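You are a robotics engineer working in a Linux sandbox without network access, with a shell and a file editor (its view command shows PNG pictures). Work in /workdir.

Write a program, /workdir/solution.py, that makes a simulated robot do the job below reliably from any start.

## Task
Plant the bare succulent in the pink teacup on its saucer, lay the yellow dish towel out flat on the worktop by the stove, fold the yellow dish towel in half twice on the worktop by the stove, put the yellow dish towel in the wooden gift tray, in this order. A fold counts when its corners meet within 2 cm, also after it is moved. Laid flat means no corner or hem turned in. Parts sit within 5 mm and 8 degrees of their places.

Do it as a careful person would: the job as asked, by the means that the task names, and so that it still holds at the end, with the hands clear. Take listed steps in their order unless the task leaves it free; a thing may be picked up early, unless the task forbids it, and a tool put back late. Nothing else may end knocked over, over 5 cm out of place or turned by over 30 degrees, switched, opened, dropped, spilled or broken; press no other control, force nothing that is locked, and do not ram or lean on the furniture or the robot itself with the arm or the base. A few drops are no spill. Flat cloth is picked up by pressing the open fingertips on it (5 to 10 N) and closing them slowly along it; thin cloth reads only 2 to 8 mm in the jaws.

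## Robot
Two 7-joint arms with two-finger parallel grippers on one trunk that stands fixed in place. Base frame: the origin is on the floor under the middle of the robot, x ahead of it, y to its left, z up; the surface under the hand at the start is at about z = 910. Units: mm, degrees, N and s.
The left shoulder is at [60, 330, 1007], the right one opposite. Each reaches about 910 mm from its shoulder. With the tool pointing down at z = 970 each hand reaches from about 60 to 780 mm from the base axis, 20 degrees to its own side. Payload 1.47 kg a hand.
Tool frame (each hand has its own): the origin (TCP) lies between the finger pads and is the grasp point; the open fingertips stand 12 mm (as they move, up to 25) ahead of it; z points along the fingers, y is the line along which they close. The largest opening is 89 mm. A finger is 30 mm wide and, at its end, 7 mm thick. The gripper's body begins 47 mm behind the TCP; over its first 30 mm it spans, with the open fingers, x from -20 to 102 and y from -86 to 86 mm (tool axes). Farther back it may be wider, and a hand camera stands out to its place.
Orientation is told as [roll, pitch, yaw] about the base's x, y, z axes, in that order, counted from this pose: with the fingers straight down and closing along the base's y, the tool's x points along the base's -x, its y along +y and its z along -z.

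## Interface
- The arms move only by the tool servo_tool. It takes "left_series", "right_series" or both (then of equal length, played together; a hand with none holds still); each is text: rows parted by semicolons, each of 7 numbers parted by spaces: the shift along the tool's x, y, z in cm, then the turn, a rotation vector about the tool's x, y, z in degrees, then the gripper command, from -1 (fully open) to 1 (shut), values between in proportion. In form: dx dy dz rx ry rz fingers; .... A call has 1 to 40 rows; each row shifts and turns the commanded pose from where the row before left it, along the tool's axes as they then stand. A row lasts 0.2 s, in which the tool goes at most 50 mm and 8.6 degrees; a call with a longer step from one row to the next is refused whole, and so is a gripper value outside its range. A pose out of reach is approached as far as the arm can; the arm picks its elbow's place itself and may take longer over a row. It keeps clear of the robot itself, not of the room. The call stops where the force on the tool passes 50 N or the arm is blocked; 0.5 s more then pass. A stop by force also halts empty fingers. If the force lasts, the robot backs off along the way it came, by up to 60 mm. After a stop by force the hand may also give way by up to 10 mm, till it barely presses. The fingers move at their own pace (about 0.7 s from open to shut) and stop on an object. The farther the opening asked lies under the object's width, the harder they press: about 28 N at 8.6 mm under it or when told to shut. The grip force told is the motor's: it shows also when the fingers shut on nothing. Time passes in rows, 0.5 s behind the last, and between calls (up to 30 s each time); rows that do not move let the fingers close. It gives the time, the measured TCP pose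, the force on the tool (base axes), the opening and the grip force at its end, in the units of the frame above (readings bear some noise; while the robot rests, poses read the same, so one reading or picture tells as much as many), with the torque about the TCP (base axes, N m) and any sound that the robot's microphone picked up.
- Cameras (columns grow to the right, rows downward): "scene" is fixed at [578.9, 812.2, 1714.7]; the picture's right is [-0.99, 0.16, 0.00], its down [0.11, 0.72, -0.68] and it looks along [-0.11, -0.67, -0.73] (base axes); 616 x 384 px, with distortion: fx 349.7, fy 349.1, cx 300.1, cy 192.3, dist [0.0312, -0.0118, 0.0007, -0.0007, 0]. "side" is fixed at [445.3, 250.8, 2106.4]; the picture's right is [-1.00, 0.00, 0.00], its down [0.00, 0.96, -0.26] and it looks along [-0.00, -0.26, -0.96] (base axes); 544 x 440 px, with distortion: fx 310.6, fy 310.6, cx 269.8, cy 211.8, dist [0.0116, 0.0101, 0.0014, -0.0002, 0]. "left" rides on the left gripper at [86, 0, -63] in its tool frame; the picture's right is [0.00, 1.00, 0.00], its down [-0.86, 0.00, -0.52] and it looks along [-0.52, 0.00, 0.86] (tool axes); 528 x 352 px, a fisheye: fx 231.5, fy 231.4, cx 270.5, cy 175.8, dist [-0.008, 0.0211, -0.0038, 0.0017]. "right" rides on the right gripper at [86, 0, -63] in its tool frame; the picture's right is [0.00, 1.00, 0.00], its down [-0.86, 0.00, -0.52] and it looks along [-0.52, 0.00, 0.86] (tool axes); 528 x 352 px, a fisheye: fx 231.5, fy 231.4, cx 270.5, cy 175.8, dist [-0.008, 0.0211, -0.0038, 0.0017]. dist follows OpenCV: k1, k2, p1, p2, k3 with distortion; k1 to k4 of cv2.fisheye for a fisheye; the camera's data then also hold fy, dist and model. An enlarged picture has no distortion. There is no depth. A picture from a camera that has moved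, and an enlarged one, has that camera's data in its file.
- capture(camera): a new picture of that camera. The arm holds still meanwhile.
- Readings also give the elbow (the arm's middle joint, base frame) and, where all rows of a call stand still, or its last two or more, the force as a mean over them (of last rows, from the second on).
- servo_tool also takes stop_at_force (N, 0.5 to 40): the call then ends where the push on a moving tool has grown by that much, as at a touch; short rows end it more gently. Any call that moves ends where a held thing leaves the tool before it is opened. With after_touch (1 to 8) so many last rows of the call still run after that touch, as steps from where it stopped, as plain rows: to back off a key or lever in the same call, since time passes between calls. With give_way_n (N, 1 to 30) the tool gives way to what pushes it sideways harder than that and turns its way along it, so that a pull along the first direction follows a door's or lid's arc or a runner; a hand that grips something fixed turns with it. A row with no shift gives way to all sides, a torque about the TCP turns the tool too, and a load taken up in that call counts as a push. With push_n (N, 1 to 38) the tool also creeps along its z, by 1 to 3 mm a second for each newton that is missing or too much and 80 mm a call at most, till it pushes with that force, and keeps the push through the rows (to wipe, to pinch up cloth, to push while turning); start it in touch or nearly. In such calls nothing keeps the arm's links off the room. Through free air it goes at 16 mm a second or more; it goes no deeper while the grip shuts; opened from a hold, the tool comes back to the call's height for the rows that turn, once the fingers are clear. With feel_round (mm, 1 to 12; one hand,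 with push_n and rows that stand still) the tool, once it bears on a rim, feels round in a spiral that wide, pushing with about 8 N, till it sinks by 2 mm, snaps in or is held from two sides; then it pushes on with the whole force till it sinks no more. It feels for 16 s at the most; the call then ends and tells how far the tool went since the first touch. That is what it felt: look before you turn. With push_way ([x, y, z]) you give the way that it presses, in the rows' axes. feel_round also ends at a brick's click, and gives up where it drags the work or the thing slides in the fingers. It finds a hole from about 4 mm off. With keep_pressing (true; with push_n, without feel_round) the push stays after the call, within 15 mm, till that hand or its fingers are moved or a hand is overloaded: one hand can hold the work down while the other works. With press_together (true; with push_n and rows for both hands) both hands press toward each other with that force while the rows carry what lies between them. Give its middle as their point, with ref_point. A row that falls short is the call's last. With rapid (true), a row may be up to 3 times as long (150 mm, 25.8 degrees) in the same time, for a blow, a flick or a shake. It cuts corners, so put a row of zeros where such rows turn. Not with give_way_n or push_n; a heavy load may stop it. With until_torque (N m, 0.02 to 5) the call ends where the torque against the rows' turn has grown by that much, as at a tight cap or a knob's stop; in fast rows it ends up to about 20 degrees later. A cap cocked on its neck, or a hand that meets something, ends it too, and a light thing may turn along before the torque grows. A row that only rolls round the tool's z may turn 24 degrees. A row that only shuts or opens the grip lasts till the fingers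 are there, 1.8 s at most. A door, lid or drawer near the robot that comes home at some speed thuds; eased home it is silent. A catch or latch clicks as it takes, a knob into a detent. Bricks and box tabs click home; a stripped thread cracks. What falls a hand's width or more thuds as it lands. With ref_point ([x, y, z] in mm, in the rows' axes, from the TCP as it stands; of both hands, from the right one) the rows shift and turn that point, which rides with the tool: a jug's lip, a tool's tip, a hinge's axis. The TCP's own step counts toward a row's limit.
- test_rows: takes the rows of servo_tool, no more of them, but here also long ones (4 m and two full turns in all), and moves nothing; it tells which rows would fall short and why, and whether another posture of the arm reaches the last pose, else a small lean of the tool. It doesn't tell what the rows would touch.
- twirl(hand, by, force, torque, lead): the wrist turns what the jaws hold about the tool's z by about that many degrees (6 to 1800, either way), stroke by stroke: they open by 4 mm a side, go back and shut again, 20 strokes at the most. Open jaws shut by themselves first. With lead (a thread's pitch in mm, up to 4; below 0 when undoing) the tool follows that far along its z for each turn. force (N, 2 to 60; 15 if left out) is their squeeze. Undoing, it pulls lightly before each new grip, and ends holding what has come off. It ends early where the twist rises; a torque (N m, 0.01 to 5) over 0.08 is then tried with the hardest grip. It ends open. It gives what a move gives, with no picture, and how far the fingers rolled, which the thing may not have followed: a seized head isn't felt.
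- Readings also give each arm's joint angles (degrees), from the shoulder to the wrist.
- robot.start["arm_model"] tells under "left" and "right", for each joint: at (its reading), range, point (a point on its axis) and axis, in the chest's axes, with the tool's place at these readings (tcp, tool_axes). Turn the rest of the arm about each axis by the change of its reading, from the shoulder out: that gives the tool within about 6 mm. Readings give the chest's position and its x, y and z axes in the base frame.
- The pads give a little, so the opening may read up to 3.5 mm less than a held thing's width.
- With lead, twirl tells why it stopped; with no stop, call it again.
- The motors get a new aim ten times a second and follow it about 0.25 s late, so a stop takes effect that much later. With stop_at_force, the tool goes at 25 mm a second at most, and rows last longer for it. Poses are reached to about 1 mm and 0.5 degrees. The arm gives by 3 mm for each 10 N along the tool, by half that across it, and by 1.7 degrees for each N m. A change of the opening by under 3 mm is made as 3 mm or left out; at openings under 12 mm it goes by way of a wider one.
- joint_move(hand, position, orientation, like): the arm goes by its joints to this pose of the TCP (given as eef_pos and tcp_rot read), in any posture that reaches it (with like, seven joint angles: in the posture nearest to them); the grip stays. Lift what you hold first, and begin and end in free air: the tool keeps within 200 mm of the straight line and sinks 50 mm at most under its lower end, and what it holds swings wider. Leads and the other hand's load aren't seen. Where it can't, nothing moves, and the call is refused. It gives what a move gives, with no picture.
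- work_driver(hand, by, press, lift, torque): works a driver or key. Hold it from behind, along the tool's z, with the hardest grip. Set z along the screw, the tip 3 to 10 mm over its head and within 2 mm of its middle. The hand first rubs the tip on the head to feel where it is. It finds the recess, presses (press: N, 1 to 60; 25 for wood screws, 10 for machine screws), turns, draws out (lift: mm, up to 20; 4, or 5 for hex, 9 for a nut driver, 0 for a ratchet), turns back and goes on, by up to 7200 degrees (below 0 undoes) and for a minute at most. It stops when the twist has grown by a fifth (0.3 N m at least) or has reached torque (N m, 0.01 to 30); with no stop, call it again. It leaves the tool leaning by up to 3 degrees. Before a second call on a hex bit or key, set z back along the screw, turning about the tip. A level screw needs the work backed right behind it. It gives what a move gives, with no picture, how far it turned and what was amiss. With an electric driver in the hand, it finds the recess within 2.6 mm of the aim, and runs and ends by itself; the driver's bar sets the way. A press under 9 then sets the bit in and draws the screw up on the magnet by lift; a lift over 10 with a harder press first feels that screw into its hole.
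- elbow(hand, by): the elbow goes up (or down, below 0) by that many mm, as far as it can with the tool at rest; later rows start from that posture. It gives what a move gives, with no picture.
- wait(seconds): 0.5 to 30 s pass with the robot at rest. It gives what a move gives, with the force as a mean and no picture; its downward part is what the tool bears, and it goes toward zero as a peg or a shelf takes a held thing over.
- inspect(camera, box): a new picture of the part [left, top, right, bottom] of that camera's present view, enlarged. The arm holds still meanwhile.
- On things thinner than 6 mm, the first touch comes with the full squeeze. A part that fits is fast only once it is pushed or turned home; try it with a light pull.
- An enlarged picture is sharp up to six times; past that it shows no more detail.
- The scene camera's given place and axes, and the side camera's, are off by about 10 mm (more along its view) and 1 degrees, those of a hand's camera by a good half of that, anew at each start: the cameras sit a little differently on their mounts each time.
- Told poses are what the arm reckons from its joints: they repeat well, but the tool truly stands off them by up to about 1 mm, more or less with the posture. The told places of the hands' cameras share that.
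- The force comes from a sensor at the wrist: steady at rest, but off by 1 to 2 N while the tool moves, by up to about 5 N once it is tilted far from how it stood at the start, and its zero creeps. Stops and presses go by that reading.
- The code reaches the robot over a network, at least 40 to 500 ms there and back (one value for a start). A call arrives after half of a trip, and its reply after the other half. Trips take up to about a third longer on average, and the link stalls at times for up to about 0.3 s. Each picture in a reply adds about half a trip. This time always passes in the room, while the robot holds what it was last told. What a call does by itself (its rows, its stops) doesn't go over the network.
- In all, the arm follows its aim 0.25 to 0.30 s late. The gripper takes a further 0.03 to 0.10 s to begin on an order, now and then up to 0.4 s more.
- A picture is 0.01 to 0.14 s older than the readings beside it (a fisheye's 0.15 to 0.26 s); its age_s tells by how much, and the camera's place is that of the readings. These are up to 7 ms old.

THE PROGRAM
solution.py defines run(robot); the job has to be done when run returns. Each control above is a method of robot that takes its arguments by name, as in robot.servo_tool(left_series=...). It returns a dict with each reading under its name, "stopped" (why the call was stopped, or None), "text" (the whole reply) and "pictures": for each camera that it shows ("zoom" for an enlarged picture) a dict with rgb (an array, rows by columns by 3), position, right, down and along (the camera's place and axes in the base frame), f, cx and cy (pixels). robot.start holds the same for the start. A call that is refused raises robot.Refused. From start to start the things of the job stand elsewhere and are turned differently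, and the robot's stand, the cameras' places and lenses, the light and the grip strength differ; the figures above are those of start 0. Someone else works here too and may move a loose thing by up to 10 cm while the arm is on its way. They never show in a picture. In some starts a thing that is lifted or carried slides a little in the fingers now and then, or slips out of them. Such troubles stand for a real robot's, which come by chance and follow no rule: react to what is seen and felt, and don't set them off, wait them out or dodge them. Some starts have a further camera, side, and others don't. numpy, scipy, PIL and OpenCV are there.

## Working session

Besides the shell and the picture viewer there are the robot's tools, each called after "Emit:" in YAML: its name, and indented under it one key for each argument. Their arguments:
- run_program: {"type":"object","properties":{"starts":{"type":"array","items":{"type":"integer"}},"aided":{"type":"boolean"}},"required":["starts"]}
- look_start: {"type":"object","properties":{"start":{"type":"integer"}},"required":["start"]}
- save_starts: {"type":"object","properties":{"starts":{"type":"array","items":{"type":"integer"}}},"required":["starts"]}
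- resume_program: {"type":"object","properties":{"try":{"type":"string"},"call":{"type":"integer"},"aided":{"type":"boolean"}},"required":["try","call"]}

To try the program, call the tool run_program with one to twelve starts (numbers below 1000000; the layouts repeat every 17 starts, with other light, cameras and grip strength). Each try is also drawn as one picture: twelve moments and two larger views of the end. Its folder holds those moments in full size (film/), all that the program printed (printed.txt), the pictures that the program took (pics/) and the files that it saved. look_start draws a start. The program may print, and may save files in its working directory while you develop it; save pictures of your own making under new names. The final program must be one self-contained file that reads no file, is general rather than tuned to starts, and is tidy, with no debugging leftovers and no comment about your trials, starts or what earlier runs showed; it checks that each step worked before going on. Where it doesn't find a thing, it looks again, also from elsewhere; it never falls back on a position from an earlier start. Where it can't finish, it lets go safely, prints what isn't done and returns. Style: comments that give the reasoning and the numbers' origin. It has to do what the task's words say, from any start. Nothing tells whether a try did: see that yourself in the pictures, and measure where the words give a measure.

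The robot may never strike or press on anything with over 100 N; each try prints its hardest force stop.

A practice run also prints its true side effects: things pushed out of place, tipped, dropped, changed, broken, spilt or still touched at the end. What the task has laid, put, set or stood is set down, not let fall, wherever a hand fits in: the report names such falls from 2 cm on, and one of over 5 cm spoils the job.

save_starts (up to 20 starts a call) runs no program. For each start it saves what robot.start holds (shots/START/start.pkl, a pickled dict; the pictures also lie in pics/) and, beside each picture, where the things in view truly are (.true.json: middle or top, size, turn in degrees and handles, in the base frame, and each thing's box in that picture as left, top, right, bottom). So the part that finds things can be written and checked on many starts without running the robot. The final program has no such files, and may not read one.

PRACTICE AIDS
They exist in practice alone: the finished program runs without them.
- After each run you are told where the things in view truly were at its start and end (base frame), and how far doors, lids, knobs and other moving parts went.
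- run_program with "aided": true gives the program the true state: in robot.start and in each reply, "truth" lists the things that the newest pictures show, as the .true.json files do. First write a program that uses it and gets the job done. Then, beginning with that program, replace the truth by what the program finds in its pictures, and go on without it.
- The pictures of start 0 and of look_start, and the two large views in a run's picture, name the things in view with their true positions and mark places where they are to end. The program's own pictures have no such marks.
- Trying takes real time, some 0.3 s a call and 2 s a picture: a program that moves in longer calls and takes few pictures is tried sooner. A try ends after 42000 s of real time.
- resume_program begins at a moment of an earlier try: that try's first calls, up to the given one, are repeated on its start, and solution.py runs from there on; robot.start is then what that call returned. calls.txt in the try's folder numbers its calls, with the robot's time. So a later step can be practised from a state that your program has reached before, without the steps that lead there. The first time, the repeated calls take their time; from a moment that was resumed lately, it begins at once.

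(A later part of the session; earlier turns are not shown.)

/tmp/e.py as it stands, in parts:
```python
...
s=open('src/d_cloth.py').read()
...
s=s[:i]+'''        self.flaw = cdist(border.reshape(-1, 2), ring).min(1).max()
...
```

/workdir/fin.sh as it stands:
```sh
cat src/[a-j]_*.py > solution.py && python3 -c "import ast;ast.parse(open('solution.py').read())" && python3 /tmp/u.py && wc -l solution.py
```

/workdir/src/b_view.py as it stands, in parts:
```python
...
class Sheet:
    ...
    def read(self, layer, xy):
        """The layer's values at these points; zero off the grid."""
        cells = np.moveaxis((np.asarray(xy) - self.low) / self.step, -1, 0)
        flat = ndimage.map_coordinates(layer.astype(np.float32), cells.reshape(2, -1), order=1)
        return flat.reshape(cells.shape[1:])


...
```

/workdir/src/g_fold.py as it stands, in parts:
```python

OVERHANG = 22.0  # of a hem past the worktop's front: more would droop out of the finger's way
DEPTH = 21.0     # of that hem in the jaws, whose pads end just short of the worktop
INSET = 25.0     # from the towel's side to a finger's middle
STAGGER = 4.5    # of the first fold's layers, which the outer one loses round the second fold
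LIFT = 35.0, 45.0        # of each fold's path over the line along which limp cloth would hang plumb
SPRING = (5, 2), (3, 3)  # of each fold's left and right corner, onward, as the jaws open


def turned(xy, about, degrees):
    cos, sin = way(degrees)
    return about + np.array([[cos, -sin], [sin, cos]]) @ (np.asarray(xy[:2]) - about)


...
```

```bash
cd /workdir && sed -i 's/^SPRING = (5, 2), (3, 3) /SPRING = (4, 0), (2, 2) /' src/g_fold.py && python3 - <<'EOF'
p='src/g_fold.py'; s=open(p).read()
old=s[s.index("OVERHANG ="):s.index("def turned")]
new='''OVERHANG = 22.0          # of a hem past the worktop's front: more would droop out of the finger's way
DEPTH = 21.0             # of that hem in the jaws, whose pads end just short of the worktop
INSET = 25.0             # from the towel's side to a finger's middle
STAGGER = 4.5            # of the first fold's layers, which the outer one loses round the second fold
LIFT = 35.0, 45.0        # of each fold's path over the line along which limp cloth would hang plumb
SPRING = (4, 0), (2, 2)  # of each fold's left and right corner, onward, as the jaws open


'''
open(p,'w').write(s.replace(old,new))
EOF
sh fin.sh && cat src/a_motion.py src/b_view.py src/c_eyes.py
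```

```text
1819 solution.py
"""Plants the succulent in the teacup on its saucer, then lays the dish towel flat, folds it
twice and puts it in the gift tray.

Everything is found with the hands' cameras, which are first calibrated on the worktop's grain.
The crumpled towel is passed from hand to hand till a short edge is held, and is drawn up over
the worktop's front, which combs it flat. Each step is judged from a picture or from the jaws'
reading, and is begun anew if it has not worked.

Lengths are in mm and angles in degrees, in the base frame. The worktop's front is the edge that
faces the robot; a heading counts anticlockwise from x.
"""
from contextlib import suppress

import cv2
import numpy as np
from scipy import ndimage
from scipy.optimize import least_squares
from scipy.spatial.distance import cdist
from scipy.spatial.transform import Rotation
from scipy.stats import theilslopes

HANDS = ("left", "right")
OTHER = {"left": "right", "right": "left"}
SHOULDER = {"left": np.array([60.0, 330.0]), "right": np.array([60.0, -330.0])}
FINGERS_DOWN = np.diag([-1.0, 1.0, -1.0])  # the tool's axes at roll = pitch = yaw = 0
OPEN = 89.0                                # the largest opening, mm
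UP = np.array([0.0, 0.0, 1.0])
SIDE = {"left": 1.0, "right": -1.0}        # the sign of y on each hand's own side
INWARD = {"left": 270.0, "right": 90.0}    # the yaw at which the cameras face each other
CRUISE = 1090.0                            # a TCP height that clears all but the far clutter


    """Things are not as a step needs them; the hands let go and the step begins anew."""


class Failed(Exception):
    """A step that could not be done; the text says why."""


def persist(step, let_go, done=None, tries=6):
    """Does the step till it runs through or, if it has a test, till that passes."""
    trouble = "it did not come out right"
    for left in range(tries, -1, -1):
        try:
            if done and done():
                return
            if left:
                step()
                if not done:
                    return
        except Again as error:
            trouble = str(error)
            print("Trying again:", trouble)
            let_go()
    raise Failed(trouble)


def unit(v):
    v = np.asarray(v, float)
    return v / max(np.linalg.norm(v), 1e-9)


def heading(v):
    return float(np.degrees(np.arctan2(v[1], v[0])))


def way(degrees):
    return np.array([np.cos(np.radians(degrees)), np.sin(np.radians(degrees))])


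def wrap(degrees):
    return (degrees + 180.0) % 360.0 - 180.0


def at(xy, z):
    return np.array([xy[0], xy[1], z], float)


def dist(a, b):
    return float(np.linalg.norm(np.asarray(a, float) - np.asarray(b, float)))


class Pose:
    """A tool pose with its opening.

    yaw is where the hand's camera faces with the fingers down (the jaws close across that
    way), and is not wrapped, so that it also says which way round the wrist goes. lean is a
    level vector: the fingers swing out toward it by its length in degrees.
    """

    def __init__(self, p, yaw, lean=(0.0, 0.0), width=OPEN):
        self.p, self.yaw = np.array(p, float), float(yaw)
        self.lean, self.width = np.array(lean, float), float(width)

    def but(self, **changes):
        return Pose(**{**vars(self), **changes})

    def shifted(self, by):
        return self.but(p=self.p + by)

    def toward(self, other, share):
        return Pose(**{k: v + (getattr(other, k) - v) * share for k, v in vars(self).items()})

    @property
    def axes(self):
        swing = Rotation.from_rotvec([self.lean[1], -self.lean[0], 0.0], degrees=True)
        return (swing * Rotation.from_euler("z", self.yaw, degrees=True)).as_matrix() @ FINGERS_DOWN


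def wrist_yaw(hand, xy, yaw):
    """The turn of this yaw that the wrist has: its stops lie where the camera faces away
    from the shoulder, so it covers the one full turn from that heading on."""
    out = heading(np.asarray(xy[:2]) - SHOULDER[hand])
    return out + (yaw - out) % 360.0


def stretch(hand, pose):
    """How far the wrist's bend would lie from the shoulder. By the arm's model the bend is
    247 mm behind the TCP and 76 mm beside the tool's axis, and the straight arm spans 649 mm."""
    z = pose.axes[:, 2]
    back = pose.p - 247 * z - at(SHOULDER[hand], 1007)
    return float(np.hypot(back @ z, np.linalg.norm(np.cross(back, z)) - 76))


def in_reach(hand, pose, toward=None):
    """The pose with the least lean that brings it well within reach. The lean is along the
    tool's x unless a heading is given, so that both fingertips stay level."""
    for degrees in range(0, 81, 2):
        for side in (way(pose.yaw), -way(pose.yaw)) if toward is None else (way(toward),):
            leaned = pose.but(lean=pose.lean + degrees * side)
            if stretch(hand, leaned) < 628:
                return leaned
    return pose


def raised(hand, pose):
    """A high pose within reach: the fingers lean away from the shoulder as far as it takes."""
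    return in_reach(hand, pose, heading(pose.p[:2] - SHOULDER[hand]))


def parked(hand):
    return Pose((270, SIDE[hand] * 400, 1200), INWARD[hand])


class Arms:
    """Turns poses in the base frame into rows, and keeps the newest readings."""

    def __init__(self, robot):
        self.robot, self.now = robot, robot.start
        self.aim = {}
        for hand in HANDS:
            held = self.now[hand + "_grip_force"] > 5
            self.aim[hand] = self.measured(hand, 0.0 if held else self.opening(hand))

    def call(self, name, **arguments):
        reply = getattr(self.robot, name)(**arguments)
        if "left_eef_pos" in reply:
            self.now = reply
        return reply

    def axes(self, hand):
        turn = Rotation.from_euler("xyz", self.now[hand + "_tcp_rot"], degrees=True)
        return turn.as_matrix() @ FINGERS_DOWN

    def place(self, hand):
        return np.array(self.now[hand + "_eef_pos"], float)

    def opening(self, hand):
        return float(self.now[hand + "_gripper_width"])

    def force(self, hand):
        return np.array(self.now[hand + "_wrist_force"], float)

    def measured(self, hand, width):
        axes, p = self.axes(hand), self.place(hand)
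        lean = unit(axes[:2, 2]) * np.degrees(np.arccos(np.clip(-axes[2, 2], -1, 1)))
        turn = Pose(p, 0, lean).axes.T @ axes
        yaw = -heading(turn[:2, 0])
        # The last joint reads zero with the camera facing the shoulder; it settles the turn.
        last = self.now[hand + "_joint angles"][6] * (1 if hand == "left" else -1)
        rough = heading(p[:2] - SHOULDER[hand]) + 180 + last
        return Pose(p, rough + wrap(yaw - rough), lean, width)

    def plan(self, goals, speed, turn_rate, least_rows):
        """Poses row by row through the goals, the hands in step."""
        track = {hand: [self.aim[hand]] for hand in goals}
        for leg in zip(*goals.values()):
            rows = least_rows
            for hand, goal in zip(goals, leg):
                start = track[hand][-1]
                turn = abs(goal.yaw - start.yaw) + dist(goal.lean, start.lean)
                rows = max(rows, dist(goal.p, start.p) / (0.2 * speed), turn / (0.2 * turn_rate))
            rows = int(np.ceil(rows - 0.005))
            for hand, goal in zip(goals, leg):
                start = track[hand][-1]
                track[hand] += [start.toward(goal, (i + 1) / rows) for i in range(rows)]
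        return track

    @staticmethod
    def series(poses):
        rows = []
        for a, b in zip(poses, poses[1:]):
            shift = a.axes.T @ (b.p - a.p) / 10
            turn = Rotation.from_matrix(a.axes.T @ b.axes).as_rotvec(degrees=True)
            grip = np.clip(1 - 2 * b.width / OPEN, -1, 1)
            rows.append(" ".join(f"{v:.4f}" for v in (*shift, *turn, grip)))
        return "; ".join(rows)

    def move(self, goals, speed=230.0, turn_rate=42.0, least_rows=1, **options):
        """Moves the hands through their goals ({hand: pose or list of poses}); True if all
        arrived. The default paces are just under a row's limits of 50 mm and 8.6 degrees."""
        goals = {h: g if isinstance(g, list) else [g] for h, g in goals.items()}
        track = self.plan(goals, speed, turn_rate, least_rows)
        rows = len(next(iter(track.values()))) - 1
        for first in range(0, rows, 40):
            part = {hand: poses[first:first + 41] for hand, poses in track.items()}
            reply = self.call("servo_tool", **options,
                              **{h + "_series": self.series(p) for h, p in part.items()})
            arrived = not reply["stopped"]
            for hand, poses in part.items():
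                real = self.measured(hand, poses[-1].width)
                arrived &= dist(real.p, poses[-1].p) < 8 or "push_n" in options
                # Rows count from the commanded pose, from which a loaded arm stands off.
                loaded = np.linalg.norm(self.force(hand)) > 3 and not options
                self.aim[hand] = poses[-1] if arrived and loaded else real
            if not arrived:
                return False
        return True

    def askew(self, hand):
        """Near a joint's stop the arm swings its elbow out, and leaves it there till the forearm
        comes down on the worktop. With the elbow on top the third joint reads zero."""
        return abs(self.now[hand + "_joint angles"][2]) > 40

    def straighten(self, hand, pose):
        """Takes a pose in free air by the joints, with the elbow on top."""
        out = heading(pose.p[:2] - SHOULDER[hand])
        like = [-SIDE[hand] * out, 0, 0, 90, 0, 90, SIDE[hand] * (pose.yaw - out - 180)]
        turn = Rotation.from_matrix(pose.axes @ FINGERS_DOWN).as_euler("xyz", degrees=True)
        with suppress(self.robot.Refused):  # then the arm goes on as it stands
            self.call("joint_move", hand=hand, position=pose.p.tolist(), orientation=turn.tolist(), like=like)
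        self.aim[hand] = self.measured(hand, self.aim[hand].width)

    def arch(self, hand, goal):
        """The way up, across and down to the goal, never low over the things."""
        start = self.aim[hand]
        level = max(CRUISE, min(start.p[2], goal.p[2]))
        return [raised(hand, pose.but(p=at(pose.p, max(pose.p[2], level)))) for pose in (start, goal)] + [goal]

    def travel(self, goals):
        """Takes empty hands to their goals ({hand: pose}); True if all arrived."""
        for short in (False, True):
            if short or any(map(self.askew, goals)):
                tops = {hand: self.arch(hand, goal)[:2] for hand, goal in goals.items()}
                self.move(tops, least_rows=0)
                for hand in goals:
                    if (short or self.askew(hand)) and self.place(hand)[2] > CRUISE - 20:
                        self.straighten(hand, tops[hand][1])
            arrived = self.move({hand: self.arch(hand, goal) for hand, goal in goals.items()}, least_rows=0)
            if arrived or self.now["stopped"]:
                break
        return arrived

    def touch(self, hand, depth, force=3.0, speed=25.0):
        """Lowers the hand till it meets something; False if nothing came within the depth."""
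        self.move({hand: self.aim[hand].shifted(-depth * UP)}, speed, stop_at_force=force)
        return bool(self.now["stopped"])


TABLE = 910.0  # the worktop's height, from the robot's description


class Sheet:
    """A grid on which pictures are laid out: rows along x, columns along y, or along z if it
    stands upright."""

    def __init__(self, low, high, step, upright=False):
        self.low, self.step, self.upright = np.array(low, float), step, upright
        self.shape = tuple(np.round((np.array(high) - self.low) / step).astype(int) + 1)
        self.xy = self.point(np.moveaxis(np.indices(self.shape), 0, -1))

    @classmethod
    def around(cls, centre, half, step):
        return cls(np.asarray(centre[:2]) - half, np.asarray(centre[:2]) + half, step)

    def point(self, cell):
        return self.low + np.asarray(cell) * self.step

    def read(self, layer, xy):
        """The layer's values at these points; zero off the grid."""
        cells = np.moveaxis((np.asarray(xy) - self.low) / self.step, -1, 0)
        flat = ndimage.map_coordinates(layer.astype(np.float32), cells.reshape(2, -1), order=1)
        return flat.reshape(cells.shape[1:])


class View:
    """A hand camera's picture with its pose. mount holds the camera's shift (mm) and turn
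    (degrees) on the hand, in its own axes, against the place that the robot tells. Only the
    part down to lowest (rad under the axis) is used: the fingertips begin at 0.15."""

    def __init__(self, hand, picture, mount, lowest=0.13):
        self.hand, self.picture, self.rgb = hand, picture, np.asarray(picture["rgb"])
        self.lowest = lowest
        told = np.array([picture[k] for k in ("right", "down", "along")], float).T
        self.axes = told @ Rotation.from_rotvec(mount[3:], degrees=True).as_matrix()
        self.eye = np.array(picture["position"], float) + told @ mount[:3]
        self.focal = np.array([picture["f"], picture.get("fy", picture["f"])], float)
        self.middle = np.array([picture["cx"], picture["cy"]], float)

    def pixel(self, points):
        """Where the points lie in the picture, and whether they show there."""
        local = (np.asarray(points, float) - self.eye) @ self.axes
        across = np.maximum(np.linalg.norm(local[..., :2], axis=-1, keepdims=True), 1e-9)
        angle = np.arctan2(across, local[..., 2:])
        if self.picture.get("model") == "fisheye":
            radius = angle * np.polyval([*self.picture["dist"][::-1], 1.0], angle ** 2)
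        else:
            radius = np.tan(np.minimum(angle, 1.5))
        side = local[..., :2] / across
        uv = self.middle + self.focal * radius * side
        inside = (uv >= 1).all(-1) & (uv <= np.array(self.rgb.shape[1::-1]) - 2).all(-1)
        # The lens goes dark from 1.08 rad out.
        return uv, inside & (angle[..., 0] < 1.05) & ((angle * side)[..., 1] < self.lowest)

    def lay_out(self, sheet, level=TABLE):
        """The picture as seen square on to the sheet, true for what lies at that level."""
        points = np.dstack([sheet.xy, np.full(sheet.shape, level)])
        uv, seen = self.pixel(points[..., [0, 2, 1]] if sheet.upright else points)
        return cv2.remap(self.rgb, uv.astype(np.float32), None, cv2.INTER_LINEAR), seen


def grain_matches(views, sheet):
    """Pairs of places at which two views put the same patch of the worktop's grain."""
    half, search = 16, 11  # cells of 2 mm: 64 mm patches, and twice the mounts' stated error
    grains = []
    for view in views:
        rgb, seen = view.lay_out(sheet)
        grey = np.log(rgb.mean(2, dtype=np.float32) + 10)
        # Only the dark top itself lies at a known height: not its glare, nor what stands on it.
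        level = cv2.GaussianBlur(grey, (0, 0), 3)
        seen &= (level < np.median(level[seen]) + 0.5) & (vividness(rgb) < 0.3)
        clear = ndimage.minimum_filter(seen, 2 * half + 5, mode="constant")
        grains.append((cv2.GaussianBlur(grey, (0, 0), 0.8) - level, clear))
    found, edge = [], half + search
    for i, j in zip(*np.triu_indices(len(views), 1)):
        (one, clear), (two, clear_too) = grains[i], grains[j]
        spots = np.argwhere((clear & clear_too)[edge:-edge:half, edge:-edge:half]) * half + edge
        for r, c in spots:
            score = cv2.matchTemplate(two[r - edge:r + edge + 1, c - edge:c + edge + 1],
                                      one[r - half:r + half + 1, c - half:c + half + 1],
                                      cv2.TM_CCOEFF_NORMED)
            y, x = np.unravel_index(score.argmax(), score.shape)
            if score[y, x] > 0.55 and 0 < min(y, x) and max(y, x) < 2 * search:
                slope = np.array(np.gradient(score[y - 1:y + 2, x - 1:x + 2]))[:, 1, 1]
                bend = np.array([np.diff(score[y - 1:y + 2, x], 2), np.diff(score[y, x - 1:x + 2], 2)])
                shift = np.array([y, x]) - search - slope / np.minimum(bend[:, 0], -1e-6)
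                found.append((i, j, *sheet.point((r, c)), *sheet.point(shift + (r, c))))
    return np.array(found).reshape(-1, 6)


def vividness(rgb):
    smooth = cv2.GaussianBlur(rgb.astype(np.float32), (0, 0), 1.5)
    return np.ptp(smooth, axis=2) / (smooth.max(2) + 40)


def calibrate(views):
    """The cameras' mounts that make these views, taken with differently turned wrists, agree
    on the worktop's grain. The stated error of some 5 mm would miss the saucer's well."""
    sheet = Sheet((198, -700), (822, 700), 2.0)  # as far as the views overlap
    mounts = np.zeros(12)

    def remounted(values):
        return [View(v.hand, v.picture, values.reshape(2, 6)[HANDS.index(v.hand)]) for v in views]

    for _ in range(2):
        current = remounted(mounts)
        matches = grain_matches(current, sheet)
        which = matches[:, :2].astype(int)
        points = np.dstack([matches[:, 2:].reshape(-1, 2, 2), np.full(which.shape, TABLE)])
        eyes, axes = np.array([v.eye for v in current]), np.array([v.axes for v in current])
        rays = np.einsum("nkij,nki->nkj", axes[which], points - eyes[which])

        def misses(values):
            trial = remounted(values)
            eye = np.array([v.eye for v in trial])[which]
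            ray = np.einsum("nkij,nkj->nki", np.array([v.axes for v in trial])[which], rays)
            hit = eye + ray * (TABLE - eye[..., 2:]) / ray[..., 2:]
            return np.r_[(hit[:, 0, :2] - hit[:, 1, :2]).ravel(), values / np.tile([6, 6, 6, .6, .6, .6], 2)]

        mounts = least_squares(misses, mounts, loss="cauchy", f_scale=1.0).x
    return dict(zip(HANDS, mounts.reshape(2, 6)))


CAMERA = np.array([86.0, 0.0, -63.0])    # a hand's camera in its tool frame
SIGHT = np.array([-0.26, 0.0, 0.966])    # the middle of its free view, clear of the fingertips


def vantage(hand, target, yaw, height):
    """A pose whose camera looks at the target from this far above it: straight down if the
    arm reaches, else from as little toward the shoulder as it takes."""
    for pull in range(0, 600, 10):
        eye = target + at(pull * unit(SHOULDER[hand] - target[:2]), height)
        pose = Pose(eye, yaw)
        for _ in range(8):
            pose.lean += np.degrees(unit(target - eye) - pose.axes @ SIGHT)[:2]
        pose.p = eye - pose.axes @ CAMERA
        if stretch(hand, pose) < 620:
            break
    return pose.but(yaw=wrist_yaw(hand, pose.p, yaw))


class Eyes:
    """The hands' cameras, with their mounts and colour casts as measured on the worktop."""

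    def __init__(self, arms):
        self.arms = arms
        self.mount = {hand: np.zeros(6) for hand in HANDS}
        self.cast = {hand: np.zeros(3) for hand in HANDS}
        self.front = self.wall = None  # the x of the worktop's front edge and of the wall behind it
        self.worktop = None            # a sheet between the two, as wide as the hands reach

    def snap(self, hand, **options):
        picture = self.arms.call("capture", camera=hand)["pictures"][hand]
        return View(hand, picture, self.mount[hand], **options)

    def close_up(self, hand, target, radius):
        """An enlarged picture of what lies within this radius of the target."""
        wide = self.snap(hand)
        uv, _ = wide.pixel(target)
        half = max(30, wide.focal[0] * np.arctan2(radius, dist(target, wide.eye)))
        size = np.array(wide.rgb.shape[1::-1])
        uv = np.clip(uv, 30, size - 30)
        box = np.r_[np.maximum(uv - half, 0), np.minimum(uv + half, size)]
        reply = self.arms.call("inspect", camera=hand, box=[int(v) for v in box])
        return View(hand, reply["pictures"]["zoom"], self.mount[hand])

    def survey(self):
        """Three views from each hand, a quarter turn apart, which settle the mounts and show
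        the whole worktop."""
        views = []
        for x, y, z, turn, lean in ((400, 330, 1270, 0, (0, 0)), (500, 250, 1240, 90, (12, 0)),
                                    (420, 270, 1230, 180, (0, 0))):
            self.arms.move({hand: Pose((x, SIDE[hand] * y, z), INWARD[hand] - SIDE[hand] * turn, lean)
                            for hand in HANDS})
            self.arms.call("wait", seconds=0.5)
            views += [self.snap(hand) for hand in HANDS]
        self.mount = calibrate(views)
        views = [View(view.hand, view.picture, self.mount[view.hand]) for view in views]
        self.find_edges(views)
        sheet = Sheet((self.front + 15, -500), (self.wall - 10, 500), 4.0)
        for hand in HANDS:
            laid = [view.lay_out(sheet) for view in views if view.hand == hand]
            tone = np.log(np.vstack([rgb[seen] for rgb, seen in laid]) + 4.0)
            bare = tone[:, 1] < np.median(tone[:, 1])  # the darker half is worktop
            self.cast[hand] = np.median(tone[bare] - tone[bare, 1:2], axis=0)
        return views

    def find_edges(self, views):
        """Going away from the robot, the brightness peaks in the middle of the worktop's white trim,
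        which is 13 mm wide, and steps up at the wall. Blur shifts that step by 3 mm."""
        sheet = Sheet((80, -400), (950, 400), 1.0)
        layers = [self.tones(view, sheet) for view in views]
        profile = np.nanmedian(np.hstack([np.where(seen, light, np.nan) for light, _, _, seen in layers]), axis=1)
        x = sheet.xy[:, 0, 0]
        self.front = x[np.argmin(ndimage.gaussian_filter1d(profile, 8, order=2) * (x < 400))] - 6.5
        self.wall = x[np.argmax(ndimage.gaussian_filter1d(profile, 3, order=1) * (x > self.front + 550))] - 3
        self.worktop = Sheet((self.front + 5, -850), (self.wall, 800), 3.0)

    def tones(self, view, sheet, level=TABLE):
        """Layers of log brightness, red over green, and green over blue, with where they were
        seen. The colours count from the worktop's, which takes out light and camera."""
        rgb, seen = view.lay_out(sheet, level)
        tone = np.log(cv2.GaussianBlur(rgb.astype(np.float32), (0, 0), 0.8) + 4) - self.cast[view.hand]
        red, green, blue = np.moveaxis(tone.astype(np.float32), -1, 0)
        return green, red - green, green - blue, seen
```

```bash
cd /workdir && cat src/e_things.py src/h_plant.py
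```

```text
def pink(light, red, yellow):
    """The glaze measures 0.2 in red and -0.18 in yellow; nothing else here has both."""
    return np.minimum(red, -yellow) / 0.16


def lit_pink(light, red, yellow):
    """The saucer catches more light: from a green of 185 on its red is overexposed, and the loss
    is made up. Glare then passes too, but is far smaller than the saucer."""
    return pink(light, red + np.maximum(light - np.log(185), 0), yellow)


def leaf(light, red, yellow):
    """The rosette measures about -0.3 in red. Grey things reach -0.13, and the garden things
    nearby are far bluer or yellower."""
    return np.minimum((-red - 0.12) / 0.12, (0.45 - np.abs(yellow)) / 0.1)


def soil(light, red, yellow):
    """The root ball measures 0.5 darker than the worktop and 0.13 in red; shade is not red."""
    return np.minimum(np.minimum((np.median(light) - light) / 0.35, red / 0.1), (yellow + 0.05) / 0.08)


def wood(light, red, yellow):
    """The tray measures 0.07 and more in red and 0.13 and more in yellow, but is not as purely
    yellow as the towel."""
    return np.minimum(np.minimum(red / 0.07, yellow / 0.14), (0.4 + 2 * red - yellow) / 0.15)


class Thing:
    """A rigid thing, known by its colour and by its outline at one height over its foot: a
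    circle (half is its radius) or a rectangle (half its length and width)."""

    turns = range(-90, 90, 4)  # the headings at which an outline that is not round is tried

    def __init__(self, name, colour, height, half):
        self.name, self.colour, self.height, self.half = name, colour, height, np.atleast_1d(half)
        self.xy, self.heading, self.foot = None, 0.0, TABLE

    def outside(self, offsets, degrees):
        """How far these offsets from its middle lie outside the outline."""
        if len(self.half) == 1:
            return np.linalg.norm(offsets, axis=-1) - self.half[0]
        return (np.abs(offsets @ np.c_[way(degrees), way(degrees + 90)]) - self.half).max(-1)

    def fit(self, layer, sheet, headings):
        """Where the outline best parts the layer's high values inside from low ones outside."""
        band = 4 * sheet.step
        cells = int((np.linalg.norm(self.half) + 2 * band) / sheet.step)
        offsets = Sheet.around((0, 0), cells * sheet.step, sheet.step).xy
        found = []
        for degrees in headings:
            edge = self.outside(offsets, degrees) / band
            kernel = -edge * np.exp(-edge ** 2 * 2)
            kernel /= 2 * np.where(edge < 0, kernel[edge < 0].sum(), -kernel[edge > 0].sum())
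            score = cv2.filter2D(layer.astype(np.float32), -1, kernel, borderType=cv2.BORDER_CONSTANT)
            cell = np.unravel_index(score.argmax(), score.shape)
            found.append((score[cell], sheet.point(cell), degrees))
        return max(found, key=lambda match: match[0])

    def layer(self, eyes, views, sheet, level):
        """1 where the views show its colour, -1 where they don't, 0 where they show nothing."""
        total, count = 0.0, 0
        for view in views:
            *tones, seen = eyes.tones(view, sheet, level)
            total, count = total + seen * (2 * np.clip(self.colour(*tones), 0, 1) - 1), count + seen
        return total / np.maximum(count, 1)

    def spot(self, eyes, views, sheet):
        """Notes where the views show it; False if under a third of its outline is to be seen."""
        layer = self.layer(eyes, views, sheet, self.foot + self.height)
        score, xy, degrees = self.fit(layer, sheet, [0] if len(self.half) == 1 else self.turns)
        if len(self.half) == 2:
            score, xy, degrees = self.fit(layer, sheet, degrees + np.arange(-3, 3.1, 0.5))
        if score > 0.35:
            self.xy, self.heading = xy, degrees
        return score > 0.35


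class Toppled(Thing):
    """The teacup as seen from above when it may lie on its side. Its heading is its foot's."""

    turns = range(0, 360, 5)

    def __init__(self, cup):
        super().__init__(cup.name, lit_pink, 26, (33, 29))
        self.cup, self.stands = cup, True

    def outside(self, offsets, degrees):
        """Measured on its pictures: 63 mm between its bowed ends, and from 57 to 40 mm wide."""
        along, across = np.moveaxis(offsets @ np.c_[way(degrees), way(degrees + 90)], -1, 0)
        return np.maximum(np.abs(along - 1.5) - 31.5 + across ** 2 / 140,
                          np.abs(across) - np.interp(along, (-20, 5, 21), (28.5, 27, 20)))

    def spot(self, eyes, views, sheet):
        """Standing, it is about 1 darker inside than on its rim; lying, under 0.2."""
        cup = self.cup
        self.stands = cup.spot(eyes, views, sheet)
        if self.stands:
            light, out = eyes.tones(views[0], sheet, TABLE + cup.height)[0], cup.outside(sheet.xy - cup.xy, 0)
            self.stands = np.percentile(light[out < 0], 90) - np.median(light[out < -12]) > 0.5
            self.xy = cup.xy
        return self.stands or super().spot(eyes, views, sheet)


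def sweep(eyes):
    """Views of the whole worktop from other places than the survey's, one by one."""
    for hand, y in (("right", -300), ("right", -620), ("left", 0), ("left", 300), ("left", 560)):
        for x, yaw in ((640, 180), (380, INWARD[hand])):
            eyes.arms.travel({hand: vantage(hand, at((x, y), TABLE), yaw, 420),
                              OTHER[hand]: parked(OTHER[hand])})
            yield eyes.snap(hand)


def find(eyes, thing, views=()):
    """Finds the thing in these views, or else looks for it all over the worktop."""
    if views and thing.spot(eyes, views, eyes.worktop):
        return
    if not any(thing.spot(eyes, [view], eyes.worktop) for view in sweep(eyes)):
        raise Failed(f"the {thing.name} was not found")


def clutter(eyes, views):
    """The worktop's cells that no view shows as bare: its tones stay within about 0.1."""
    bare = np.zeros(eyes.worktop.shape, bool)
    for view in views:
        light, red, yellow, seen = eyes.tones(view, eyes.worktop, TABLE + 10)
        odd = np.maximum(np.hypot(red, yellow) / 0.16, (light - np.median(light[seen])) / 0.7)
        bare |= seen & (cv2.GaussianBlur(np.minimum(odd, 2), (0, 0), 1.0) < 1)
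    return ndimage.binary_opening(~bare)


WELL = 5.0       # the height of the saucer's well, on which the cup stands
BEDDED = 17.0    # the height of the succulent's foot when it sits in the cup on the saucer
CLEAR_Y = -290   # from here on to the right the saucer is out of the towel's way


class Planter:
    """The right hand's work: the cup on its saucer, and the succulent in the cup.

    A grip is a pair of angles: the yaw counted from the way the arm points, which keeps the
    wrist alike from place to place, and the lean toward that yaw.
    """

    hand = "right"

    def __init__(self, arms, eyes, views):
        self.arms, self.eyes = arms, eyes
        self.saucer = Thing("saucer", lit_pink, 18, 56.5)
        self.cup = Thing("teacup", pink, 52, 27)
        self.plant = Thing("succulent", leaf, 52, 21)
        self.toppled = Toppled(self.cup)
        others = clutter(eyes, views)
        for thing in (self.saucer, self.cup, self.plant):
            find(eyes, thing, views)
            others &= thing.outside(eyes.worktop.xy - thing.xy, 0) > 22
        self.room = gap_to(others, eyes.worktop.step)
        self.goal = self.saucer.xy  # where the saucer is to stand
        self.tried = []             # the places and yaws of the grips so far
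        self.lowered = False        # whether the hand has set the cup on the saucer

    def pose(self, xy, height, grip, width):
        """Leaning fingers stand back a little, so that their pads still meet the thing's middle."""
        yaw = heading(xy - SHOULDER[self.hand]) + grip[0]
        return Pose(at(xy - grip[1] / 6 * way(yaw), TABLE + height), yaw, grip[1] * way(yaw), width)

    def clearance(self, xy, moved):
        """The free radius round these places; the thing that is to be moved does not count."""
        free = self.eyes.worktop.read(self.room, xy)
        for thing, radius in ((self.cup, 45), (self.plant, 26)):  # with handle and leaf tips
            if thing is not moved and thing.foot == TABLE:
                free = np.minimum(free, np.linalg.norm(xy - thing.xy, axis=-1) - radius)
        return free

    def choose_grip(self, thing, goal, height, width, awkward=lambda yaw: 0.0):
        """The grip that keeps the hand clearest of the wall and of other things, both at the
        thing and at its goal, and within reach over both. A retry prefers a new one."""
        finger, link = width / 2 + 10, width / 2 + 42
        hull = np.array([(x, side * y, z) for x, y, z in (
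            (-15, finger, 20), (15, finger, 20), (-20, link, -47), (20, link, -47), (60, 30, -47),
            (102, 25, -47), (-40, 40, -150), (40, 40, -150)) for side in (1, -1)])

        def cost(grip):
            poses = [self.pose(xy, height, grip, width) for xy in (thing.xy, goal)]
            points = np.array([pose.p + hull @ pose.axes.T for pose in poses])
            # Behind the fingers the hand has to pass over the cup, which is 52 mm high.
            hard = (np.maximum(points[..., 0] - (self.eyes.wall - 15), 0).max()
                    + np.maximum(TABLE + 58 - points[:, 4:, 2], 0).max()
                    + max(max(stretch(self.hand, pose.shifted(80 * UP)) for pose in poses) - 635, 0))
            soft = np.maximum(25 - self.clearance(points[..., :2], thing), 0).sum() + awkward(poses[0].yaw)
            stale = sum(dist(xy, thing.xy) < 15 and abs(turn - grip[0]) < 30 for xy, turn in self.tried)
            return 100 * hard + soft + 50 * stale + 0.7 * abs(grip[1]) + 0.05 * abs(grip[0] - 180)

        best = min(((turn, lean) for turn in range(9, 352, 9) for lean in range(-45, 26, 5)), key=cost)
        self.tried.append((thing.xy, best[0]))
        return best

    def glance(self, thing):
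        """Checks from right over the thing that nobody has moved it while the hand came; True if
        it has been, and its place is then noted anew. So slanting a view is good to 12 mm only."""
        before = thing.xy
        view = self.eyes.snap(self.hand, lowest=0.5)  # the thing shows between the fingers
        if not thing.spot(self.eyes, [view], Sheet.around(before, 170, 1.0)):
            raise Again(f"the {thing.name} is not where it was")
        if dist(thing.xy, before) < 16:
            thing.xy = before
        return thing.xy is not before

    def holding(self):
        """The jaws are never asked to shut on these things, so they push only on one of them."""
        return self.arms.now[self.hand + "_grip_force"] > 5 and self.arms.aim[self.hand].width > 0

    def move(self, *poses, **options):
        held = self.holding()
        arrived = self.arms.move({self.hand: list(poses)}, **options)
        if held and not self.holding():
            raise Again("what the hand carried slipped out")
        if not arrived:
            raise Again(self.arms.now["stopped"] or "a pose was out of reach")

    def let_go(self):
        """Sets down what the hand holds, and withdraws."""
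        if self.holding():
            self.arms.touch(self.hand, self.arms.place(self.hand)[2] - TABLE - 30, 2.0)
        self.withdraw()

    def withdraw(self):
        """Opens just clear of what stands between the fingers, and rises."""
        arms, hand = self.arms, self.hand
        pose = arms.aim[hand].but(width=max(arms.opening(hand) + 16 * self.holding(), arms.aim[hand].width))
        arms.move({hand: [pose] * 3 + [raised(hand, pose.but(p=at(pose.p, CRUISE)))]}, speed=120)

    def look_at(self, thing, height=240):
        """Finds the thing anew from straight above; gives the close view of it."""
        for _ in range(3):
            guess, target = thing.xy, at(thing.xy, TABLE + 40)
            self.arms.travel({self.hand: vantage(self.hand, target, 180, height)})
            view = self.eyes.close_up(self.hand, target, 110)
            if not thing.spot(self.eyes, [view], Sheet.around(guess, 130, 1.0)):
                self.arms.travel({self.hand: vantage(self.hand, target, 180, 400)})
                find(self.eyes, thing, [self.eyes.snap(self.hand)])
            elif dist(thing.xy, guess) < 25:
                return view
        raise Again(f"the {thing.name} could not be seen clearly")

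    def saucer_clear(self):
        """Chooses the saucer's place out of the towel's way, to the right and if it can toward
        the wall, and tells whether it stands there."""
        saucer = self.saucer
        self.look_at(saucer)
        places = np.vstack([saucer.xy, Sheet((380, -450), (680, -150), 10).xy.reshape(-1, 2)])
        far = np.linalg.norm(places - saucer.xy, axis=1)
        paths = saucer.xy + np.linspace(0, 1, 30)[:, None, None] * (places - saucer.xy)
        room = self.clearance(paths, saucer).min(0)
        cost = 3 * np.maximum(places[:, 1] - CLEAR_Y, 0) + 0.5 * np.maximum(560 - places[:, 0], 0) + 0.2 * far
        if not self.toppled.stands:  # the fingers need the worktop on both sides of a lying cup
            cost += 10 * np.maximum(125 - np.linalg.norm(places - self.cup.xy, axis=1), 0)
        # A slide has to be worth it, and to pass the other things by more than the saucer's radius.
        self.goal = places[np.argmin(cost + 35 * (far > 0) + 1e4 * (room < min(70, room[0] - 2)))]
        return dist(self.goal, saucer.xy) == 0

    def slide_saucer(self):
        """Slides the empty saucer by a fingertip in its well."""
        arms, hand, saucer = self.arms, self.hand, self.saucer
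        grip = self.choose_grip(saucer, self.goal, 30, 0)
        arms.travel({hand: self.pose(saucer.xy, 110, grip, 0)})
        if self.glance(saucer):
            raise Again("the saucer has been moved")
        self.move(self.pose(saucer.xy, 45, grip, 0))
        arms.touch(hand, 25)
        arms.move({hand: self.pose(self.goal, arms.aim[hand].p[2] - TABLE, grip, 0)}, speed=80, push_n=4)
        arms.move({hand: arms.aim[hand].shifted(80 * UP)})
        saucer.xy = self.goal

    def bearing(self, view, xy, colour, height, radii):
        """The heading in which this colour shows most, at these distances from a place."""
        sheet, headings = Sheet.around(xy, 70, 1.0), np.arange(0, 360, 2.0)
        layer = np.clip(colour(*self.eyes.tones(view, sheet, TABLE + height)[:3]), 0, 1)
        spokes = sheet.read(layer, xy + np.arange(*radii)[:, None, None] * way(headings).T)
        return headings[ndimage.gaussian_filter1d(spokes.mean(0), 6, mode="wrap").argmax()]

    def reach(self, thing, grip, height, width):
        """Brings the open jaws down round the thing, with a stop at the first touch."""
        pose = lambda xy, over: self.pose(xy, thing.foot - TABLE + height + over, grip, width)
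        self.arms.travel({self.hand: pose(thing.xy, 65)})
        if thing.foot == TABLE and self.glance(thing):
            raise Again(f"the {thing.name} has been moved")
        self.move(pose(thing.xy, 50))
        self.arms.move({self.hand: pose(thing.xy, 0)}, stop_at_force=2.5)
        # A finger would meet the thing's top 20 mm or more too high. A later touch is the leaning
        # hand on a neighbour, and the grip holds as well from there.
        if dist(self.arms.place(self.hand), pose(thing.xy, 0).p) > 10:
            raise Again(f"the open jaws did not get down round the {thing.name}")

    def bring(self, thing, grip, clear, seat, play):
        """Carries the held thing over the saucer, its foot at the height clear, and lowers it.
        If it lands more than play above its seat it is on an edge, and is tried a little aside."""
        arms, hand, saucer = self.arms, self.hand, self.saucer
        held = arms.aim[hand]
        above = held.p[2] - thing.foot
        level = lambda xy, foot: self.pose(xy, above + foot, grip, held.width)
        # It is lifted no higher than it takes to see the saucer, or to pass over what is on the way.
        high = max(clear, 45) if self.clearance(np.linspace(thing.xy, saucer.xy), thing).min() > 48 else 78
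        self.move(level(thing.xy, high), level(saucer.xy, high), speed=130)
        if self.glance(saucer):
            self.move(level(saucer.xy, high), speed=130)
            saucer.spot(self.eyes, [self.eyes.snap(hand, lowest=0.5)], Sheet.around(saucer.xy, 100, 1.0))
        xy = saucer.xy
        landings = []
        for offset in [np.zeros(2)] + [(2 + play) * way(degrees) for degrees in (0, 180, 60, 240, 120, 300)] + [None]:
            last, xy = xy, min(landings, key=lambda landing: landing[0])[1] if offset is None else saucer.xy + offset
            self.move(level(last, clear), level(xy, clear), speed=100)
            arms.touch(hand, clear, 2.0, 20)
            foot = arms.place(hand)[2] - TABLE - above
            landings.append((round(foot / play), xy))
            if foot < seat + play:
                break
        self.withdraw()

    def cup_seated(self):
        """Whether the cup has been lowered into the well, and its dark mouth, 24 mm in radius, shows
        over the saucer's middle. One that fell there may lean on the well's edge and look the same."""
        view, cup, saucer = self.look_at(self.saucer), self.cup, self.saucer
        sheet = Sheet.around(saucer.xy, 60, 1.0)
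        # Outside its well the saucer is smooth; a cup on it gives over 1000 mm2 of sharp edges there.
        sharp = ndimage.gaussian_gradient_magnitude(self.eyes.tones(view, sheet, TABLE + saucer.height)[0], 0.7) > 0.055
        out = saucer.outside(sheet.xy - saucer.xy, 0)
        cup.foot = TABLE
        if np.sum(sharp & (-30 < out) & (out < -4)) < 400:
            return False
        cup.xy, cup.foot = sheet.xy[sharp & (out < -4)].mean(0), TABLE + WELL
        sheet = Sheet.around(saucer.xy, 60, 0.5)
        light = self.eyes.tones(view, sheet, cup.foot + cup.height)[0]
        contrast, xy, _ = Thing("mouth", None, cup.height, 24).fit(np.median(light) - light, sheet, [0])
        return self.lowered and contrast > 0.12 and dist(xy, saucer.xy) < 3

    def cup_stands(self):
        """Whether the teacup stands upright. Its place is noted, and the heading of its handle or,
        if it lies, of its foot."""
        cup, toppled = self.cup, self.toppled
        toppled.xy = cup.xy
        view = self.look_at(toppled)
        cup.xy = toppled.xy
        cup.heading = self.bearing(view, cup.xy, pink, 36, (36, 44)) if toppled.stands else toppled.heading
        return toppled.stands

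    def right_cup(self):
        if dist(self.cup.xy, self.saucer.xy) < 115:
            self.make_room()
            if self.cup_stands():
                return
        self.stand_up(self.cup, 35, 80)

    def put_cup(self):
        arms, hand, cup = self.arms, self.hand, self.cup
        self.lowered = False
        if cup.foot > TABLE:  # however it rests on the saucer, on the worktop it stands or lies plainly
            place = self.free_place(cup)
            grip = self.choose_grip(cup, place, 44, OPEN)
            self.shift(cup, OPEN, grip, 44, place, grip, (100, 100, 50))
        persist(self.right_cup, self.let_go, self.cup_stands, tries=10)
        # The fingers pass the handle if they close at least 55 degrees from it.
        grip = self.choose_grip(cup, self.saucer.xy, 38, 80,
                                lambda yaw: 10 * max(abs(wrap(2 * (yaw - cup.heading))) - 70, 0))
        self.reach(cup, grip, 38, 80)
        arms.move({hand: arms.aim[hand].but(width=45)}, least_rows=4)
        if not (self.holding() and arms.opening(hand) < 58):
            raise Again("the teacup is not in the jaws")
        self.bring(cup, grip, 22, WELL, 1.5)
        self.lowered = True

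    def planted(self, within=3.7):
        """Whether the rosette shows over the saucer's middle; the view is good to about 1 mm."""
        view, plant = self.look_at(self.saucer), self.plant
        last, plant.foot = plant.xy, TABLE + BEDDED
        if not (plant.spot(self.eyes, [view], Sheet.around(self.saucer.xy, 60, 1.0))
                and dist(plant.xy, self.saucer.xy) < 20):
            plant.xy, plant.foot = last, TABLE
        return dist(plant.xy, self.saucer.xy) < within and plant.foot > TABLE

    def close_on(self, thing):
        """Gives the width asked of the jaws. On the succulent they close in the smallest steps, and
        stop at their lightest grip. The cup is 54 mm wide, but only 40 at its foot."""
        for width in range(52, 30, -3) if thing is self.plant else [32]:
            self.arms.move({self.hand: self.arms.aim[self.hand].but(width=width)}, least_rows=2)
            if self.holding():
                return width
        raise Again(f"the {thing.name} is not in the jaws")

    def plant_stands(self):
        """Whether the succulent stands upright: its rosette then shows 2300 mm2, and half of that
        from the side. If it lies, the rosette's place and the root ball's heading are noted."""
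        plant, view = self.plant, self.look_at(self.plant)
        sheet = Sheet.around(plant.xy, 70, 1.0)
        rosette = largest(closed(plant.layer(self.eyes, [view], sheet, TABLE + 22) > 0, 3, sheet.step))
        if rosette.sum() > 1700:
            return True
        plant.xy = sheet.xy[rosette].mean(0)
        plant.heading = self.bearing(view, plant.xy, soil, 20, (24, 46))
        return False

    def free(self, xy, moved):
        return np.minimum(self.clearance(xy, moved), self.saucer.outside(xy - self.saucer.xy, 0))

    def free_place(self, thing):
        """A place well within reach that has room for the leaning hand before and behind it."""
        shoulder, rays, radii = SHOULDER[self.hand], way(np.arange(-30, 56, 5)).T, (450, 390)
        room = np.array([self.free(shoulder + (radius + np.arange(-100, 121, 20))[:, None, None] * rays, thing).min(0)
                         for radius in radii])
        far, ray = np.unravel_index(np.minimum(room, 90).argmax(), room.shape)
        return shoulder + radii[far] * rays[ray]

    def shift(self, thing, width, grip, height, place, last, heights):
        """Takes a thing that has fallen and sets it down at the place with the last grip. It may
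        have rolled against something tall, so the hand feels its way down from high up."""
        self.arms.travel({self.hand: raised(self.hand, self.pose(thing.xy, 240, grip, width))})
        self.move(*[self.pose(thing.xy, z, grip, width) for z in (100, height)], stop_at_force=2.5)
        width = self.close_on(thing)
        self.move(self.pose(thing.xy, heights[0], grip, width),
                  *[self.pose(place, z, last, width) for z in heights[1:]], speed=130)
        thing.xy, thing.foot = place, TABLE
        self.let_go()

    def stand_up(self, thing, height, width):
        """The succulent and the teacup both lie about 78 degrees from upright, so the hand takes
        them leaning 45 one way and sets them down leaning 33 the other. That needs room, and a foot
        that points away from the arm; if the thing does not lie so, it is first laid so."""
        place = self.free_place(thing)
        turn = wrap(thing.heading - heading(thing.xy - SHOULDER[self.hand]))
        if dist(thing.xy, place) < 45 and abs(turn) < 35:
            grip, last, heights = (180 + turn, -45), (180, 33), (55, 80, 75)
        else:
            grip = self.choose_grip(thing, place, height, width, lambda yaw: 2 * abs(wrap(2 * (yaw - thing.heading))))
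            high = 50 if self.free(np.linspace(thing.xy, place), thing).min() > 55 else 100
            last, heights = (np.clip((grip[0] - turn) % 360, 12, 348), grip[1]), (high, high, 42)
        self.shift(thing, width, grip, height, place, last, heights)

    def put_plant(self):
        if self.plant.foot == TABLE:
            persist(lambda: self.stand_up(self.plant, 31, 66), self.let_go, self.plant_stands, tries=10)
        grip = self.choose_grip(self.plant, self.saucer.xy, 70, 66)
        self.reach(self.plant, grip, 70, 66)
        self.close_on(self.plant)
        self.bring(self.plant, grip, 66, BEDDED, 5.0)

    def make_room(self):
        persist(self.slide_saucer, self.let_go, self.saucer_clear)

    def run(self):
        persist(self.put_cup, self.let_go, self.cup_seated, tries=8)
        persist(self.put_plant, self.let_go, self.planted, tries=8)
```

View /workdir/runs/072_start11/film.png

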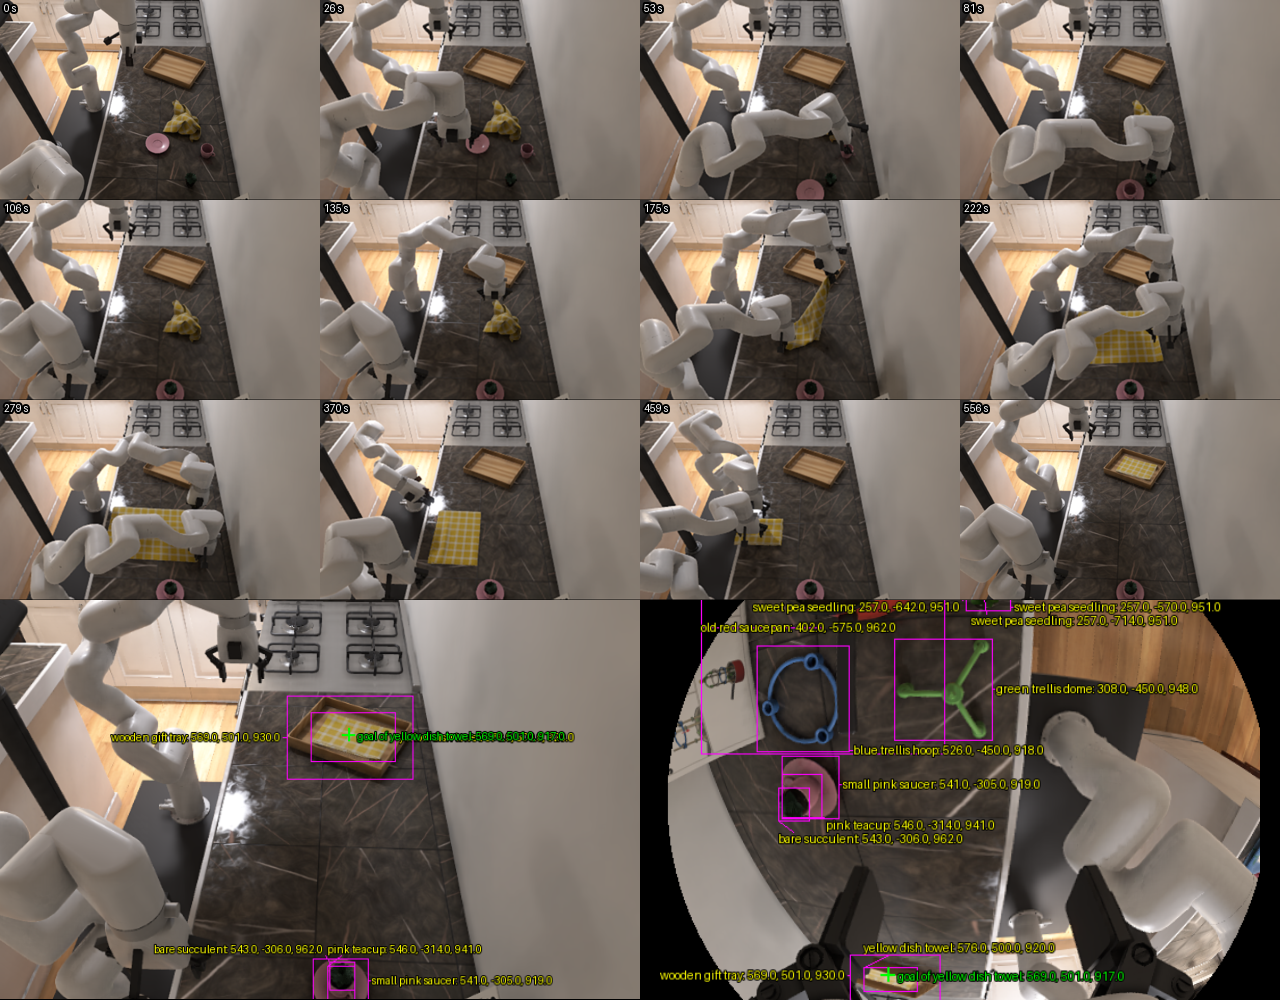

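```bash
cd /workdir && mkdir -p bak/src072 && cp src/[a-j]_*.py bak/src072/ && cp solution.py bak/solution073.py && grep -n -i -E "truth|hook|pickle|open\(|debug|trial|earlier run|start [0-9]" solution.py; awk 'length>120' solution.py | wc -l; cat flat.py; md5sum solution.py
```

```text
385:            trial = remounted(values)
386:            eye = np.array([v.eye for v in trial])[which]
387:            ray = np.einsum("nkij,nkj->nki", np.array([v.axes for v in trial])[which], rays)
1106:    def turn_open(self, by):
1282:            self.turn_open(90 if left and (self.patch.crosswise or not right) else -90)
0
# shows, per try, the overviews that show the towel fully open last, and once and twice folded
from lib import *
from multiprocessing import Pool
import sys
def one(d):
    e,V,T=load_survey(d); e.cast=pickle.load(open(d+'/svy.pkl','rb'))[1]
    last={}
    for f in sorted(glob.glob(d+'/pics/*_zoom.png')):
        n=int(os.path.basename(f)[:3]); p=load_pic(f)
        if not os.path.exists(f'{d}/pics/{n-1:03d}_left.png') or p['position'][2]<1340: continue
        v=View('left',p,e.mount['left']); a=v.axes@np.r_[(np.array(v.rgb.shape[1::-1])/2-v.middle)/v.focal,1]; c=v.eye[:2]+a[:2]*(910-v.eye[2])/a[2]
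        cl=Cloth(e,v,Sheet.around(c,280,1.0))
        if cl.area>0.9*LONG*SHORT:
            P=Patch(cl); last=(draw(cl,v,f'{d[-2:]} #{n}'),np.sort(P.sides),P.flaw)
    return d[-2:],last
if __name__=='__main__':
    R=Pool(8).map(one,sorted(glob.glob(f'runs/{sys.argv[1]}_*')))
    for s,l in R: print(s,l[1].round(),round(l[2],1))
    tile([l[0] for s,l in R],4,390)
0b2c06e933123fa8bccfffe009e7ddf0  solution.py
```

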